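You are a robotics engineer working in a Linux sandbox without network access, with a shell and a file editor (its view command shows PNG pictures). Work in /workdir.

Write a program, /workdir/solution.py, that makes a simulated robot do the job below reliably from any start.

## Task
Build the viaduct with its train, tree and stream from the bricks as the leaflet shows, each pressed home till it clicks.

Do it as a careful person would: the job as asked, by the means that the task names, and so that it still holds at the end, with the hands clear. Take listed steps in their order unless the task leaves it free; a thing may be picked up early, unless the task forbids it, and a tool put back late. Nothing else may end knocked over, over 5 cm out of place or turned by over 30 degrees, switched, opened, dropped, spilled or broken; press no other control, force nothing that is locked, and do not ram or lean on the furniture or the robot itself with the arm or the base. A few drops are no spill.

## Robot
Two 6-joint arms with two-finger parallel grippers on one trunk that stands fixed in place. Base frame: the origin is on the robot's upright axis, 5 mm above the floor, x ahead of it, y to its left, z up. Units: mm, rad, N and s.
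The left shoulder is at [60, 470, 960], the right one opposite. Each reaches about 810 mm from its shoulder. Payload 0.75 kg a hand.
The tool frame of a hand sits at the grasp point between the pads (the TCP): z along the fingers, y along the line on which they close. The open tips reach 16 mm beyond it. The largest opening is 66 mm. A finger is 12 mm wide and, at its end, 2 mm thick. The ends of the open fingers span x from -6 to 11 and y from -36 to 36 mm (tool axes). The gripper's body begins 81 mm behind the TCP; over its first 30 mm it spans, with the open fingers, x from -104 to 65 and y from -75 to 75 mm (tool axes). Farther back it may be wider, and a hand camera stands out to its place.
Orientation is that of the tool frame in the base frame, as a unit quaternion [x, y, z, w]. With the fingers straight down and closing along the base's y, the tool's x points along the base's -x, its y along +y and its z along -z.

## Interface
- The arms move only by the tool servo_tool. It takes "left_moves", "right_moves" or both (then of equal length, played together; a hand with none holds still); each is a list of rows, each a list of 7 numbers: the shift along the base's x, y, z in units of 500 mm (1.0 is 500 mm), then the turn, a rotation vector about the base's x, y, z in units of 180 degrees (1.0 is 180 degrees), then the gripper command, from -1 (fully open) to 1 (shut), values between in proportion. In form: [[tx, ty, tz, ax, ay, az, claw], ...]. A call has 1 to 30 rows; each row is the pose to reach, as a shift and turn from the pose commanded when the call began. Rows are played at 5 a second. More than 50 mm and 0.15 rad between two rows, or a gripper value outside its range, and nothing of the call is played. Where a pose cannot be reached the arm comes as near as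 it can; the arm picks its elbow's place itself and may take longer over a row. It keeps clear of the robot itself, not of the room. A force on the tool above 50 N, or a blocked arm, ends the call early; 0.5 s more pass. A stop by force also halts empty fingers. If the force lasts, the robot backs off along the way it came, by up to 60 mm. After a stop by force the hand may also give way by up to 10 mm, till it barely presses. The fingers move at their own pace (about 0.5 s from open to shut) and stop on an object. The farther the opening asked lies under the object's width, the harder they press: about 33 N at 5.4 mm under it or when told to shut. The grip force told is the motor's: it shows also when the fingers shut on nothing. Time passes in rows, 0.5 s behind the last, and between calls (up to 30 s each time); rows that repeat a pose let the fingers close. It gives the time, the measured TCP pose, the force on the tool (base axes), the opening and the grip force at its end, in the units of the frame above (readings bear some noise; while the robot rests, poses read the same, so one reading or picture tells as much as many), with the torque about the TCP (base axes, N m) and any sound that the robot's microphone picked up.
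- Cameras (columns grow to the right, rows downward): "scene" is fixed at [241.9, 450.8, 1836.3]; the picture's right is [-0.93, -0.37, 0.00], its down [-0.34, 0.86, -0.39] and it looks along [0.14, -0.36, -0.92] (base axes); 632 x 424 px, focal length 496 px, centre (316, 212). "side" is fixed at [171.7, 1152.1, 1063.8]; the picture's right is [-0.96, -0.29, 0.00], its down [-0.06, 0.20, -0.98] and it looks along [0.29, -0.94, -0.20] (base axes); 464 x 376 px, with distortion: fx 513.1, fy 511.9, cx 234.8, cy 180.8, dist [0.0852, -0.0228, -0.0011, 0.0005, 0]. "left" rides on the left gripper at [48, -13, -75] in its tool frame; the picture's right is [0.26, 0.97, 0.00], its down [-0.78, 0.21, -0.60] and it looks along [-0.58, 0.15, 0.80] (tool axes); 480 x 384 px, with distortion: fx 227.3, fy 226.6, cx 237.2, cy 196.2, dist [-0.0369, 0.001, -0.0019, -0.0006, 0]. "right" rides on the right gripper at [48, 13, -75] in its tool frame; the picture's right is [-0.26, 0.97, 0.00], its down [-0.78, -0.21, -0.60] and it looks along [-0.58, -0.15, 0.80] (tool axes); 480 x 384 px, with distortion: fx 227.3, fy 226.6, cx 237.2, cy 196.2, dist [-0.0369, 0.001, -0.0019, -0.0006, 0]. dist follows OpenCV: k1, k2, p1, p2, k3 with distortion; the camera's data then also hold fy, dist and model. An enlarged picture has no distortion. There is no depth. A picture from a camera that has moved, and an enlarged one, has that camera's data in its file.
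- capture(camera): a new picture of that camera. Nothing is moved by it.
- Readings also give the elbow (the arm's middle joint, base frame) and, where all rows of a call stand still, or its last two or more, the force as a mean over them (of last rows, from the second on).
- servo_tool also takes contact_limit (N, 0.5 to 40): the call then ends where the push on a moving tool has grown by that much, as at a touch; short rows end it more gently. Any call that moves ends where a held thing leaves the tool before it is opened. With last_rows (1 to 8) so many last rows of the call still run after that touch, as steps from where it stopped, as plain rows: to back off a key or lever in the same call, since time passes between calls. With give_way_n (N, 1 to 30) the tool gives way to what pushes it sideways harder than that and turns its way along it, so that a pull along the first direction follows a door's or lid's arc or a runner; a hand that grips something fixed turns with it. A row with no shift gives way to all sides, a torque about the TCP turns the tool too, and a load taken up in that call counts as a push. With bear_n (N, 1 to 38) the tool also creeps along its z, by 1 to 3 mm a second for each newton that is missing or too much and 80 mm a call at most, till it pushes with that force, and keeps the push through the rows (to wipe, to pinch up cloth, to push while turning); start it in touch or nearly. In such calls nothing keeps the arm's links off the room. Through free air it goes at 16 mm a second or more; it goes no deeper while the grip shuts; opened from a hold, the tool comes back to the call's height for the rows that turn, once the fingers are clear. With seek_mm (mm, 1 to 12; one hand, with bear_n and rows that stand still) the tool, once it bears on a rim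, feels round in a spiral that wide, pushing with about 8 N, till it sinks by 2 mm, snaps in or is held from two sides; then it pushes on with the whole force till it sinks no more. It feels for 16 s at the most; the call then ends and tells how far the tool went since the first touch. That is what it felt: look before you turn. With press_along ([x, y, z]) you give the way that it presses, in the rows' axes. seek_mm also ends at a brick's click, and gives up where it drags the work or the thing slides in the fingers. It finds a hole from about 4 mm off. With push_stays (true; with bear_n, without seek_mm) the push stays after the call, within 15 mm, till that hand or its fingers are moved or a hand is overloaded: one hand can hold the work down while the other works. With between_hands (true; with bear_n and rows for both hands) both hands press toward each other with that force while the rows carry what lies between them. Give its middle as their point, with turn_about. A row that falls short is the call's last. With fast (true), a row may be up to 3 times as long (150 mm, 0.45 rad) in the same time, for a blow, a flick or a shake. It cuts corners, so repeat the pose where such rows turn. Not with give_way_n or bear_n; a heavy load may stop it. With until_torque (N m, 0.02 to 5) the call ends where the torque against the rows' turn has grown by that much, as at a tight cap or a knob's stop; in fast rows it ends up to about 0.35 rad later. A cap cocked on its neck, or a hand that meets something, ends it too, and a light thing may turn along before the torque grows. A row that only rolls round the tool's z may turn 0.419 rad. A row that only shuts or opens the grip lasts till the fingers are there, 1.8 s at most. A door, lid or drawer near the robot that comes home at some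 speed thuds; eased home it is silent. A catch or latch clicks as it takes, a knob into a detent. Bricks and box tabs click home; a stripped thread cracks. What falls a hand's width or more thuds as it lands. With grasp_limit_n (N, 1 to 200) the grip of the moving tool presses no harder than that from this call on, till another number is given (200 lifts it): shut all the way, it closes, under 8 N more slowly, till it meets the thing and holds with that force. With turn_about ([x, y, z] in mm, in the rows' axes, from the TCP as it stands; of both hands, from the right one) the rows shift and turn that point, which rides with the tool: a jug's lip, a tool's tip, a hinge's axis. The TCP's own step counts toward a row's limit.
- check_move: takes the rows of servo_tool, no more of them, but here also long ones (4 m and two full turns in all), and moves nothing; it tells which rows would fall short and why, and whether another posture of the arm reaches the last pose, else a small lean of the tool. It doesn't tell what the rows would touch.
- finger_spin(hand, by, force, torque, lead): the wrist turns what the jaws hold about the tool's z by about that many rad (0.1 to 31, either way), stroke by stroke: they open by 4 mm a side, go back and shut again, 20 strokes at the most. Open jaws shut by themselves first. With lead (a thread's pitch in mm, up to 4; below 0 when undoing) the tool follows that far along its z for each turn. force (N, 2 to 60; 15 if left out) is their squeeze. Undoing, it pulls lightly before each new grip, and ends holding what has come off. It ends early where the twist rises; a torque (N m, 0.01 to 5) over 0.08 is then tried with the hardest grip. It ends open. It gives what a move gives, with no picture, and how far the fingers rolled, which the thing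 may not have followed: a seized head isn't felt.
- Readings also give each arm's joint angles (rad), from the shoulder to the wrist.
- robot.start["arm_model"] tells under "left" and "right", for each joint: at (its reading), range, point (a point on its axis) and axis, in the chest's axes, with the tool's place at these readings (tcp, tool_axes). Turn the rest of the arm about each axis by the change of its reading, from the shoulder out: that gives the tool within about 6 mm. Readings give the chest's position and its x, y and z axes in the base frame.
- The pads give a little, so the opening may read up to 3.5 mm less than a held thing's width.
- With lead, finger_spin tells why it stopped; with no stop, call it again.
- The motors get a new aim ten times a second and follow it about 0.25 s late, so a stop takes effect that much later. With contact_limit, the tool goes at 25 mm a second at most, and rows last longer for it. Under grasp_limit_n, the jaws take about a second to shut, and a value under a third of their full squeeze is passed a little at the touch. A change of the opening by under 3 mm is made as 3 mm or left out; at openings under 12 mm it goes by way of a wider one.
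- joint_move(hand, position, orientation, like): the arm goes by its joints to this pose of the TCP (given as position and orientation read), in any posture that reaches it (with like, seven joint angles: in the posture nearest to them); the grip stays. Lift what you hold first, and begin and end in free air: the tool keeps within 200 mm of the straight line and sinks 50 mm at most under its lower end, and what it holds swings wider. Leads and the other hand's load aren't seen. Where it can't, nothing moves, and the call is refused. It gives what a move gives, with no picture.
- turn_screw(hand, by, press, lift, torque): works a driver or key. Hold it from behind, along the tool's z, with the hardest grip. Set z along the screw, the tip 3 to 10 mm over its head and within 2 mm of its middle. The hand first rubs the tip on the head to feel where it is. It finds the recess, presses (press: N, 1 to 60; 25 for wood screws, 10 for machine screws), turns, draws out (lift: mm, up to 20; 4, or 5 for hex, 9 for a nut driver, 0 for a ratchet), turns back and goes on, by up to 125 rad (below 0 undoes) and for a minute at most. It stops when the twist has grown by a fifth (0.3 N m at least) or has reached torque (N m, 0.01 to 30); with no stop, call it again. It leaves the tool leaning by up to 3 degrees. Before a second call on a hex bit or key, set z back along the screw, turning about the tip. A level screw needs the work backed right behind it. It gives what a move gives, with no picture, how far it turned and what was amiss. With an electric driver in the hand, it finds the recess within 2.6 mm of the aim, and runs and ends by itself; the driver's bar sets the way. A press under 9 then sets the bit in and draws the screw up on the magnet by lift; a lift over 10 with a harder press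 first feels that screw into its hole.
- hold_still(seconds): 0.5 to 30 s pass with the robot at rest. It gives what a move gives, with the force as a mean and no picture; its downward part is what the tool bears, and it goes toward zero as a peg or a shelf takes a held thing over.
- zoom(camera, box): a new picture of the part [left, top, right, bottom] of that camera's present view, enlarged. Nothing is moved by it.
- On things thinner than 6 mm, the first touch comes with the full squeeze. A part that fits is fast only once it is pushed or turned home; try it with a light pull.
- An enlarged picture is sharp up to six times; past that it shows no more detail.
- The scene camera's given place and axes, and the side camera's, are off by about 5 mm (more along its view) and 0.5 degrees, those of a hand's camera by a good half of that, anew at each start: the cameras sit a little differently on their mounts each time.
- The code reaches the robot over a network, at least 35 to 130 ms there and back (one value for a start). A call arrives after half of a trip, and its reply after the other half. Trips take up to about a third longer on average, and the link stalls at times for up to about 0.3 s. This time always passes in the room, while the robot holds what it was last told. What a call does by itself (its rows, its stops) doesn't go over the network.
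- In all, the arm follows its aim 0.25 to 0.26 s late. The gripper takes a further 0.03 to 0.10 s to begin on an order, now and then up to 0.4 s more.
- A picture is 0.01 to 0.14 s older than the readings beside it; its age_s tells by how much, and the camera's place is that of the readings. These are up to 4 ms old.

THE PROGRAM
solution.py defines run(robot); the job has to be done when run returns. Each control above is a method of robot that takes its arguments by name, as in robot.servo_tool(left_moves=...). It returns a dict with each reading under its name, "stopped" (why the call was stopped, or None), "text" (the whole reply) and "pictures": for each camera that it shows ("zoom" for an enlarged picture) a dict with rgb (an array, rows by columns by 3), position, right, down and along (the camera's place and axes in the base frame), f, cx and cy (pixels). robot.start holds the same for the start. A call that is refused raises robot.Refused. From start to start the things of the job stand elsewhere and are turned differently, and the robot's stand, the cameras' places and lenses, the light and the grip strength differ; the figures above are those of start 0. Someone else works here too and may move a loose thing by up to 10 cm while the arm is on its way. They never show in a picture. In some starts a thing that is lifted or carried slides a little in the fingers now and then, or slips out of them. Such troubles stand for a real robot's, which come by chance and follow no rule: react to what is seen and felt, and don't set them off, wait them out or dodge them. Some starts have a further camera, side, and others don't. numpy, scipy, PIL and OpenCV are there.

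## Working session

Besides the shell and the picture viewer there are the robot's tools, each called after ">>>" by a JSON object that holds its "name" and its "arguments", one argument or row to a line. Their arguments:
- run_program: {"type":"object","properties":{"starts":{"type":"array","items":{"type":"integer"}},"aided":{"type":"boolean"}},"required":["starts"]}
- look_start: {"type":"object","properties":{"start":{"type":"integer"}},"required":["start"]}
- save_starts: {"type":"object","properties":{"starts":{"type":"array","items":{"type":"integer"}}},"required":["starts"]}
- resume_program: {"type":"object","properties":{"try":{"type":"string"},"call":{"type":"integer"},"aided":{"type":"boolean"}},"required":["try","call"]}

Start 0 reads:
time_s: 0.0
left_position: [320.0, 721.4, 992.3]
left_orientation: [0.0, 1.0, -0.009, -0.011]
left_contact_force: [0.0, 0.3, 0.2]
left_torque: [-0.01, 0.0, 0.02]
left_gripper_width: 65.9
left_finger_force: 0.1
left_joint angles: [-0.768, 0.049, 0.0, 1.738, -0.002, 1.382, -0.768]
left_elbow: [114.0, 521.9, 1256.9]
right_position: [369.8, -192.4, 1028.1]
right_orientation: [-0.003, 1.0, -0.004, -0.005]
right_contact_force: [0.3, -1.2, -0.6]
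right_torque: [-0.02, -0.02, 0.02]
right_gripper_width: 65.9
right_finger_force: 0.1
right_joint angles: [0.73, 0.204, 0.0, 1.412, 0.002, 1.541, 0.724]
right_elbow: [149.0, -390.0, 1241.9]
chest position: [0.0, -0.2, 960.0]
chest axes: [[1.0, -0.0002, 0.0], [0.0002, 1.0, 0.0], [0.0, 0.0, 1.0]]
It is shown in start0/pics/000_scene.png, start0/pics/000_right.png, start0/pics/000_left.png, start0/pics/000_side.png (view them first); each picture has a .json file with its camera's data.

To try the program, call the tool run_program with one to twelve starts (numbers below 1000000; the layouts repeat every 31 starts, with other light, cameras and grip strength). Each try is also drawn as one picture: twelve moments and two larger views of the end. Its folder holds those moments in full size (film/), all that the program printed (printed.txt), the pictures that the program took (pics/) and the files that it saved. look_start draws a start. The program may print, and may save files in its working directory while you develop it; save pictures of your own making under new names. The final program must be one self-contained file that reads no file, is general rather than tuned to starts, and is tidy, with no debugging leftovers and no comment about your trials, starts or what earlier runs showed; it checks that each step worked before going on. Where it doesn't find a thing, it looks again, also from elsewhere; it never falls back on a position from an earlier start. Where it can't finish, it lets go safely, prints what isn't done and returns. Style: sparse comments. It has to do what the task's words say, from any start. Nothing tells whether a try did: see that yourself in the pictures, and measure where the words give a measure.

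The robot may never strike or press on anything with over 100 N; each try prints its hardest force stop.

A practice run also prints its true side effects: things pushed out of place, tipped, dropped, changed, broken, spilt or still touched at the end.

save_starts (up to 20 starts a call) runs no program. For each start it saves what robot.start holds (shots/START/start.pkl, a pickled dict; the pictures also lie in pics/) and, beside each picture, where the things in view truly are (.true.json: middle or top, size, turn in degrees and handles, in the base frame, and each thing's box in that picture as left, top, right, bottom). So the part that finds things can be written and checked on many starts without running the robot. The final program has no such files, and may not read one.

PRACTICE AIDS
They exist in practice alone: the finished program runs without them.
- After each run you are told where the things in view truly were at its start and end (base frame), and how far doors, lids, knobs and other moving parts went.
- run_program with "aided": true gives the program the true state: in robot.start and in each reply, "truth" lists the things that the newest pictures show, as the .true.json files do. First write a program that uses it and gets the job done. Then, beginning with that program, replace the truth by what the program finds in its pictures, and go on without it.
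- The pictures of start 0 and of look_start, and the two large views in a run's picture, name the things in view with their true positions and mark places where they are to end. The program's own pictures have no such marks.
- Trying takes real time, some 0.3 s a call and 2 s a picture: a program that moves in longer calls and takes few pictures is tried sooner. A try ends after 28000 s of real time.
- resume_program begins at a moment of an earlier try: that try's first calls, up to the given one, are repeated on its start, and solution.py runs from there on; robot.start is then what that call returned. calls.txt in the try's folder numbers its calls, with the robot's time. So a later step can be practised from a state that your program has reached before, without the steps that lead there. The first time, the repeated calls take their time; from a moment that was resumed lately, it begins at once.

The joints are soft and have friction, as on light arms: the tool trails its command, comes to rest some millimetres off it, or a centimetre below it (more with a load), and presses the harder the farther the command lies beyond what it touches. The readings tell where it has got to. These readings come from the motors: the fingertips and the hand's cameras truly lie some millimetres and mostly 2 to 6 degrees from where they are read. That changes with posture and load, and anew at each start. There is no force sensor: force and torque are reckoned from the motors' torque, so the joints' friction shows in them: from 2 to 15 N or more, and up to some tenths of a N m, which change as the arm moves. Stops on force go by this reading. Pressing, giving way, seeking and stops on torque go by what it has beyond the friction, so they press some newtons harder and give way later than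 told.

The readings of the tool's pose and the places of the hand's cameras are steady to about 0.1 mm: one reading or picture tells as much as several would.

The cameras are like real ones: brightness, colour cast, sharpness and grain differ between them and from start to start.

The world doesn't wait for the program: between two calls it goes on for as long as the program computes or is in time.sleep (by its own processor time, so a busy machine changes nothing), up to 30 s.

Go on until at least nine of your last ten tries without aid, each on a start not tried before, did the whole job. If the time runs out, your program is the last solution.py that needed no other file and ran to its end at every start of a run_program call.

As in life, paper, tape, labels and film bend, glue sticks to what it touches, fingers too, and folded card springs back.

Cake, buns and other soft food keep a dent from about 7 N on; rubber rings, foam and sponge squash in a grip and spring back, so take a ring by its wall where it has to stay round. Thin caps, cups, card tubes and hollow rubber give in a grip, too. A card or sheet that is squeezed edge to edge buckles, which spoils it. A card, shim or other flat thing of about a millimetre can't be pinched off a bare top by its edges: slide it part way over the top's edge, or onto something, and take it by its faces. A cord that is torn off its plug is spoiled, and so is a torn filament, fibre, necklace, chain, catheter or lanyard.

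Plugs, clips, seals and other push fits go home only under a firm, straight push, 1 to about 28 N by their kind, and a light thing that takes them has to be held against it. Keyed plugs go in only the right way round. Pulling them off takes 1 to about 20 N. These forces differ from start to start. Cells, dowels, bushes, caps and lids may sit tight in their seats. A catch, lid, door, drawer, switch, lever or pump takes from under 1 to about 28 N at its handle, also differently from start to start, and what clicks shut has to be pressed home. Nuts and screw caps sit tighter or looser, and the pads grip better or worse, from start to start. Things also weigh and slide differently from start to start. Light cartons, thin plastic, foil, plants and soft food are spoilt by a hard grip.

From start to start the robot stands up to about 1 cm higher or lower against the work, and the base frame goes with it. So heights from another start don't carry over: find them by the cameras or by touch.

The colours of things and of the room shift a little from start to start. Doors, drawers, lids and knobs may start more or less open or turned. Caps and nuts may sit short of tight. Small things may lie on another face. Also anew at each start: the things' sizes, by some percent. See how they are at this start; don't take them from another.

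```bash
cd /workdir; ls -laR . | head -50; for f in start0/pics/*.json; do echo $f; cat $f; echo; done; nproc; free -g; python3 -c "import cv2, numpy, scipy; print(cv2.__version__, numpy.__version__, scipy.__version__)"
```

```text
.:
total 16
drwxr-xr-x  4 agent agent 4096 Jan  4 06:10 .
drwxr-xr-x 22 root  root  4096 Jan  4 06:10 ..
drwxr-xr-x  2 agent agent 4096 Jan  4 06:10 pics
drwxr-xr-x  3 agent agent 4096 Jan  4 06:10 start0

./pics:
total 8
drwxr-xr-x 2 agent agent 4096 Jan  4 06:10 .
drwxr-xr-x 4 agent agent 4096 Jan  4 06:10 ..

./start0:
total 12
drwxr-xr-x 3 agent agent 4096 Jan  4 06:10 .
drwxr-xr-x 4 agent agent 4096 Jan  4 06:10 ..
drwxr-xr-x 2 agent agent 4096 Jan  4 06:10 pics

./start0/pics:
total 1236
drwxr-xr-x 2 agent agent   4096 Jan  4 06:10 .
drwxr-xr-x 3 agent agent   4096 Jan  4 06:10 ..
-rw-r--r-- 1 agent agent    275 Jan  1  1970 000_left.json
-rw-r--r-- 1 agent agent 235753 Jan  1  1970 000_left.png
-rw-r--r-- 1 agent agent    277 Jan  1  1970 000_right.json
-rw-r--r-- 1 agent agent 298528 Jan  1  1970 000_right.png
-rw-r--r-- 1 agent agent    197 Jan  1  1970 000_scene.json
-rw-r--r-- 1 agent agent 438233 Jan  1  1970 000_scene.png
-rw-r--r-- 1 agent agent    277 Jan  1  1970 000_side.json
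-rw-r--r-- 1 agent agent 265939 Jan  1  1970 000_side.png
start0/pics/000_left.json
{"position": [274.0, 708.7, 1070.0], "right": [-0.2556, 0.9667, -0.0129], "down": [0.7882, 0.2161, 0.5762], "along": [0.5598, 0.137, -0.8172], "f": 227.3, "cx": 237.2, "cy": 196.2, "fy": 226.6, "dist": [-0.0369, 0.001, -0.0019, -0.0006, 0], "model": "radial", "age_s": 0.028}
start0/pics/000_right.json
{"position": [321.9, -180.3, 1103.9], "right": [0.252, 0.9676, -0.0121], "down": [0.7829, -0.1965, 0.5904], "along": [0.5689, -0.1582, -0.8071], "f": 227.3, "cx": 237.2, "cy": 196.2, "fy": 226.6, "dist": [-0.0369, 0.001, -0.0019, -0.0006, 0], "model": "radial", "age_s": 0.036}
start0/pics/000_scene.json
{"position": [241.9, 450.8, 1836.3], "right": [-0.9281, -0.3722, 0.0], "down": [-0.3432, 0.8556, -0.3875], "along": [0.1442, -0.3596, -0.9219], "f": 495.6, "cx": 316.0, "cy": 212.0, "age_s": 0.035}
start0/pics/000_side.json
{"position": [171.7, 1152.1, 1063.8], "right": [-0.9559, -0.2935, 0.0], "down": [-0.0601, 0.1958, -0.9788], "along": [0.2873, -0.9357, -0.2048], "f": 513.1, "cx": 234.8, "cy": 180.8, "fy": 511.9, "dist": [0.0852, -0.0228, -0.0011, 0.0005, 0], "model": "radial", "age_s": 0.024}
2
               total        used        free      shared  buff/cache   available
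Mem:               3           0           3           0           0           3
Swap:              0           0           0
4.12.0 2.3.5 1.16.1
```

View /workdir/start0/pics/000_scene.png

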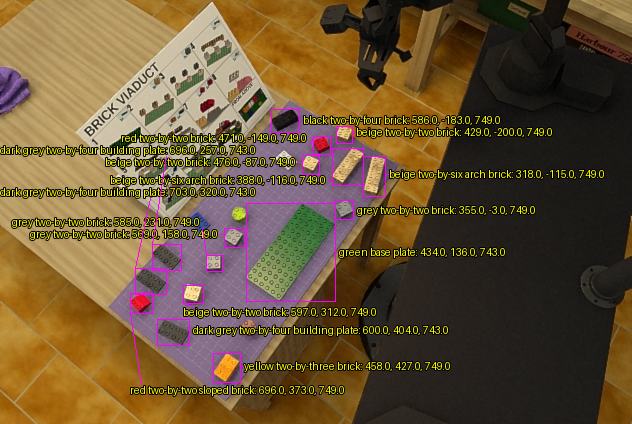

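View /workdir/start0/pics/000_right.png

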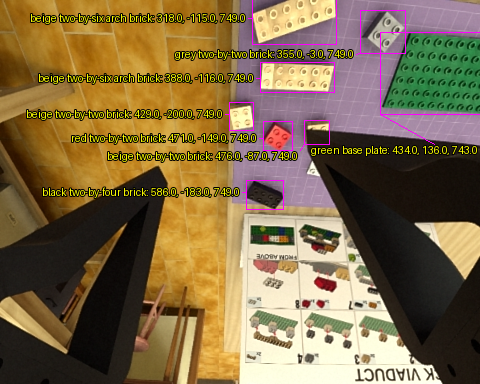

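View /workdir/start0/pics/000_left.png

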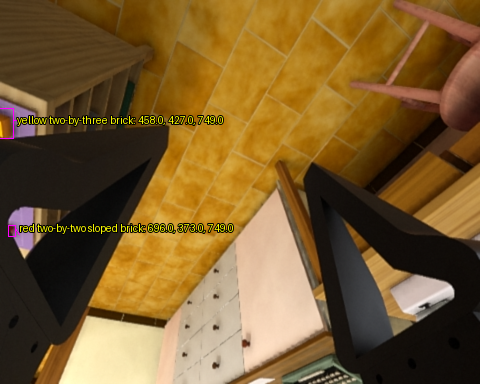

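View /workdir/start0/pics/000_side.png

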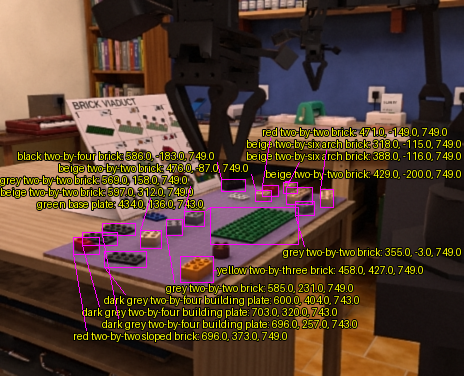

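>>> {"name": "save_starts", "arguments": {
  "starts": [0,1,2,3,4,5,6,7,8,9,10,11,12,13,14,15,16,17,18,19]
}}

```text
shots/0: start.pkl, pics/000_scene.true.json, pics/000_right.true.json, pics/000_left.true.json, pics/000_side.true.json
shots/1: start.pkl, pics/000_scene.true.json, pics/000_right.true.json, pics/000_left.true.json, pics/000_side.true.json
shots/2: start.pkl, pics/000_scene.true.json, pics/000_right.true.json, pics/000_left.true.json, pics/000_side.true.json
shots/3: start.pkl, pics/000_scene.true.json, pics/000_right.true.json, pics/000_left.true.json, pics/000_side.true.json
shots/4: start.pkl, pics/000_scene.true.json, pics/000_right.true.json, pics/000_left.true.json, pics/000_side.true.json
shots/5: start.pkl, pics/000_scene.true.json, pics/000_right.true.json, pics/000_left.true.json, pics/000_side.true.json
shots/6: start.pkl, pics/000_scene.true.json, pics/000_right.true.json, pics/000_left.true.json, pics/000_side.true.json
shots/7: start.pkl, pics/000_scene.true.json, pics/000_right.true.json, pics/000_left.true.json, pics/000_side.true.json
shots/8: start.pkl, pics/000_scene.true.json, pics/000_right.true.json, pics/000_left.true.json, pics/000_side.true.json
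shots/9: start.pkl, pics/000_scene.true.json, pics/000_right.true.json, pics/000_left.true.json, pics/000_side.true.json
shots/10: start.pkl, pics/000_scene.true.json, pics/000_right.true.json, pics/000_left.true.json, pics/000_side.true.json
shots/11: start.pkl, pics/000_scene.true.json, pics/000_right.true.json, pics/000_left.true.json, pics/000_side.true.json
shots/12: start.pkl, pics/000_scene.true.json, pics/000_right.true.json, pics/000_left.true.json, pics/000_side.true.json
shots/13: start.pkl, pics/000_scene.true.json, pics/000_right.true.json, pics/000_left.true.json, pics/000_side.true.json
shots/14: start.pkl, pics/000_scene.true.json, pics/000_right.true.json, pics/000_left.true.json, pics/000_side.true.json
shots/15: start.pkl, pics/000_scene.true.json, pics/000_right.true.json, pics/000_left.true.json, pics/000_side.true.json
shots/16: start.pkl, pics/000_scene.true.json, pics/000_right.true.json, pics/000_left.true.json, pics/000_side.true.json
shots/17: start.pkl, pics/000_scene.true.json, pics/000_right.true.json, pics/000_left.true.json, pics/000_side.true.json
shots/18: start.pkl, pics/000_scene.true.json, pics/000_right.true.json, pics/000_left.true.json, pics/000_side.true.json
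shots/19: start.pkl, pics/000_scene.true.json, pics/000_right.true.json, pics/000_left.true.json, pics/000_side.true.json
```

```bash
cd /workdir; ls -R shots | head -40; cat shots/0/pics/*scene*.true.json; python3 -c "
import pickle
d=pickle.load(open('shots/0/start.pkl','rb'))
for k,v in d.items():
    if k=='pictures':
        for c,p in v.items(): print(c,{a:(b if a!='rgb' else b.shape) for a,b in p.items()})
    else: print(k,v)
"
```

```text
shots:
0
1
10
11
12
13
14
15
16
17
18
19
2
3
4
5
6
7
8
9

shots/0:
pics
start.pkl

shots/0/pics:
000_left.json
000_left.png
000_left.true.json
000_right.json
000_right.png
000_right.true.json
000_scene.json
000_scene.png
000_scene.true.json
000_side.json
000_side.png
000_side.true.json

{"time_s": 0.0, "things": [{"name": "green base plate", "centre": [434.0, 136.0, 743.0], "size": [224.0, 96.0, 11.0], "yaw": 77.0, "tilt": 0, "foot_top_z": [738.0, 748.0], "box": [246, 203, 335, 301]}, {"name": "beige two-by-two brick", "centre": [597.0, 312.0, 749.0], "size": [32.0, 32.0, 23.0], "yaw": 100.0, "tilt": 0, "foot_top_z": [738.0, 761.0], "box": [183, 285, 203, 303]}, {"name": "beige two-by-two brick", "centre": [429.0, -200.0, 749.0], "size": [32.0, 32.0, 23.0], "yaw": 90.0, "tilt": 0, "foot_top_z": [738.0, 761.0], "box": [336, 126, 352, 143]}, {"name": "beige two-by-two brick", "centre": [476.0, -87.0, 749.0], "size": [32.0, 32.0, 23.0], "yaw": 86.0, "tilt": 0, "foot_top_z": [738.0, 761.0], "box": [302, 155, 319, 174]}, {"name": "grey two-by-two brick", "centre": [569.0, 158.0, 749.0], "size": [32.0, 32.0, 23.0], "yaw": 171.0, "tilt": 0, "foot_top_z": [738.0, 761.0], "box": [224, 228, 244, 247]}, {"name": "grey two-by-two brick", "centre": [355.0, -3.0, 749.0], "size": [32.0, 32.0, 23.0], "yaw": 140.0, "tilt": 0, "foot_top_z": [738.0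, 761.0], "box": [335, 200, 353, 219]}, {"name": "grey two-by-two brick", "centre": [585.0, 231.0, 749.0], "size": [32.0, 32.0, 23.0], "yaw": -155.0, "tilt": 0, "foot_top_z": [738.0, 761.0], "box": [206, 255, 222, 271]}, {"name": "beige two-by-six arch brick", "centre": [388.0, -116.0, 749.0], "size": [96.0, 32.0, 23.0], "yaw": -102.0, "tilt": 0, "foot_top_z": [738.0, 761.0], "box": [332, 148, 363, 185]}, {"name": "beige two-by-six arch brick", "centre": [318.0, -115.0, 749.0], "size": [96.0, 32.0, 23.0], "yaw": 96.0, "tilt": 0, "foot_top_z": [738.0, 761.0], "box": [363, 156, 385, 196]}, {"name": "dark grey two-by-four building plate", "centre": [600.0, 404.0, 743.0], "size": [64.0, 32.0, 11.0], "yaw": 177.0, "tilt": 0, "foot_top_z": [738.0, 748.0], "box": [157, 319, 189, 345]}, {"name": "dark grey two-by-four building plate", "centre": [703.0, 320.0, 743.0], "size": [64.0, 32.0, 11.0], "yaw": 169.0, "tilt": 0, "foot_top_z": [738.0, 748.0], "box": [135, 268, 166, 294]}, {"name": "dark grey two-by-four building plate", "centre": [696.0, 257.0, 743.0], "size": [64.0, 32.0, 11.0], "yaw": -16.0, "tilt": 0, "foot_top_z": [738.0, 748.0], "box": [152, 244, 181, 270]}, {"name": "black two-by-four brick", "centre": [586.0, -183.0, 749.0], "size": [64.0, 32.0, 23.0], "yaw": 53.0, "tilt": 0, "foot_top_z": [738.0, 761.0], "box": [271, 109, 299, 132]}, {"name": "yellow two-by-three brick", "centre": [458.0, 427.0, 749.0], "size": [48.0, 32.0, 23.0], "yaw": -101.0, "tilt": 0, "foot_top_z": [738.0, 761.0], "box": [213, 353, 240, 382]}, {"name": "red two-by-two brick", "centre": [471.0, -149.0, 749.0], "size": [32.0, 32.0, 23.0], "yaw": -41.0, "tilt": 0, "foot_top_z": [738.0, 761.0], "box": [313, 136, 330, 154]}, {"name": "red two-by-two sloped brick", "centre": [696.0, 373.0, 749.0], "size":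 [32.0, 32.0, 23.0], "yaw": -112.0, "tilt": 0, "foot_top_z": [738.0, 761.0], "box": [130, 293, 152, 313]}]}stopped None
text time_s: 0.0
left_position: [320.0, 721.4, 992.3]
left_orientation: [0.0, 1.0, -0.009, -0.011]
left_contact_force: [0.0, 0.3, 0.2]
left_torque: [-0.01, 0.0, 0.02]
left_gripper_width: 65.9
left_finger_force: 0.1
left_joint angles: [-0.768, 0.049, 0.0, 1.738, -0.002, 1.382, -0.768]
left_elbow: [114.0, 521.9, 1256.9]
right_position: [369.8, -192.4, 1028.1]
right_orientation: [-0.003, 1.0, -0.004, -0.005]
right_contact_force: [0.3, -1.2, -0.6]
right_torque: [-0.02, -0.02, 0.02]
right_gripper_width: 65.9
right_finger_force: 0.1
right_joint angles: [0.73, 0.204, 0.0, 1.412, 0.002, 1.541, 0.724]
right_elbow: [149.0, -390.0, 1241.9]
chest position: [0.0, -0.2, 960.0]
chest axes: [[1.0, -0.0002, 0.0], [0.0002, 1.0, 0.0], [0.0, 0.0, 1.0]]
time_s 0.0
left_position [320.0, 721.4, 992.3]
left_orientation [0.0, 1.0, -0.009, -0.011]
left_contact_force [0.0, 0.3, 0.2]
left_torque [-0.01, 0.0, 0.02]
left_gripper_width 65.9
left_finger_force 0.1
left_joint angles [-0.768, 0.049, 0.0, 1.738, -0.002, 1.382, -0.768]
left_elbow [114.0, 521.9, 1256.9]
right_position [369.8, -192.4, 1028.1]
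right_orientation [-0.003, 1.0, -0.004, -0.005]
right_contact_force [0.3, -1.2, -0.6]
right_torque [-0.02, -0.02, 0.02]
right_gripper_width 65.9
right_finger_force 0.1
right_joint angles [0.73, 0.204, 0.0, 1.412, 0.002, 1.541, 0.724]
right_elbow [149.0, -390.0, 1241.9]
chest position [0.0, -0.2, 960.0]
chest axes [[1.0, -0.0002, 0.0], [0.0002, 1.0, 0.0], [0.0, 0.0, 1.0]]
scene {'position': array([ 241.9,  450.8, 1836.3]), 'right': array([-0.9281, -0.3722,  0.    ]), 'down': array([-0.3432,  0.8556, -0.3875]), 'along': array([ 0.1442, -0.3596, -0.9219]), 'f': 495.6, 'cx': 316.0, 'cy': 212.0, 'age_s': 0.035, 'rgb': (424, 632, 3)}
right {'position': array([ 321.9, -180.3, 1103.9]), 'right': array([ 0.252 ,  0.9676, -0.0121]), 'down': array([ 0.7829, -0.1965,  0.5904]), 'along': array([ 0.5689, -0.1582, -0.8071]), 'f': 227.3, 'cx': 237.2, 'cy': 196.2, 'fy': 226.6, 'dist': array([-0.0369,  0.001 , -0.0019, -0.0006,  0.    ]), 'model': 'radial', 'age_s': 0.036, 'rgb': (384, 480, 3)}
left {'position': array([ 274. ,  708.7, 1070. ]), 'right': array([-0.2556,  0.9667, -0.0129]), 'down': array([0.7882, 0.2161, 0.5762]), 'along': array([ 0.5598,  0.137 , -0.8172]), 'f': 227.3, 'cx': 237.2, 'cy': 196.2, 'fy': 226.6, 'dist': array([-0.0369,  0.001 , -0.0019, -0.0006,  0.    ]), 'model': 'radial', 'age_s': 0.028, 'rgb': (384, 480, 3)}
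side {'position': array([ 171.7, 1152.1, 1063.8]), 'right': array([-0.9559, -0.2935,  0.    ]), 'down': array([-0.0601,  0.1958, -0.9788]), 'along': array([ 0.2873, -0.9357, -0.2048]), 'f': 513.1, 'cx': 234.8, 'cy': 180.8, 'fy': 511.9, 'dist': array([ 0.0852, -0.0228, -0.0011,  0.0005,  0.    ]), 'model': 'radial', 'age_s': 0.024, 'rgb': (376, 464, 3)}
arm_model {'left': {'at': [-0.76794, 0.04957, 0.0, 1.73905, -0.00227, 1.3816, -0.7676], 'range': [[-3.05433, 3.05433], [-1.81514, 1.22173], [0.0, 0.0], [0.03491, 3.10669], [-3.05433, 3.05433], [-1.8326, 2.19911], [-3.05433, 3.05433]], 'point': [[60.0, 470.0, -48.1], [60.0, 470.0, 0.0], [60.0, 470.0, 0.0], [113.5, 521.6, 296.7], [253.9, 657.3, 253.5], [324.2, 725.1, 231.9], [321.9, 723.2, 127.2]], 'axis': [[0.0, 0.0, -1.0], [-0.6946, 0.7194, 0.0], [0.0, 0.0, 0.0], [-0.6946, 0.7194, 0.0], [-0.7024, -0.6782, 0.216], [-0.6943, 0.7197, 0.0022], [0.0221, 0.0183, 0.9996]], 'slides': [False, False, False, False, False, False, False], 'tcp': [319.8, 721.4, 32.2], 'tool_axes': [[-0.9998, -0.0005, 0.0213], [-0.0009, 0.9998, -0.0183], [-0.0213, -0.0183, -0.9996]]}, 'right': {'at': [0.73007, 0.2049, 0.0, 1.4111, 0.00122, 1.54043, 0.72379], 'range': [[-3.05433, 3.05433], [-1.81514, 1.22173], [0.0, 0.0], [0.03491, 3.10669], [-3.05433, 3.05433], [-1.8326, 2.19911], [-3.05433, 3.05433]], 'point': [[60.0, -470.0, -48.0], [60.0, -470.0, 0.0], [60.0, -470.0, 0.0], [148.9, -390.4, 281.6], [297.8, -257.2, 272.6], [372.3, -190.6, 268.0], [371.0, -191.5, 163.3]], 'axis': [[0.0, 0.0, 1.0], [-0.6669, 0.7452, 0.0], [0.0, 0.0, 0.0], [-0.6669, 0.7452, 0.0], [0.7444, 0.6662, -0.0452], [-0.6668, 0.7452, 0.0013], [-0.0119, -0.0089, -0.9999]], 'slides': [False, False, False, False, False, False, False], 'tcp': [369.9, -192.3, 68.3], 'tool_axes': [[-0.9999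, -0.0054, 0.0112], [-0.0055, 0.9999, -0.0088], [-0.0111, -0.0089, -0.9999]]}}
```

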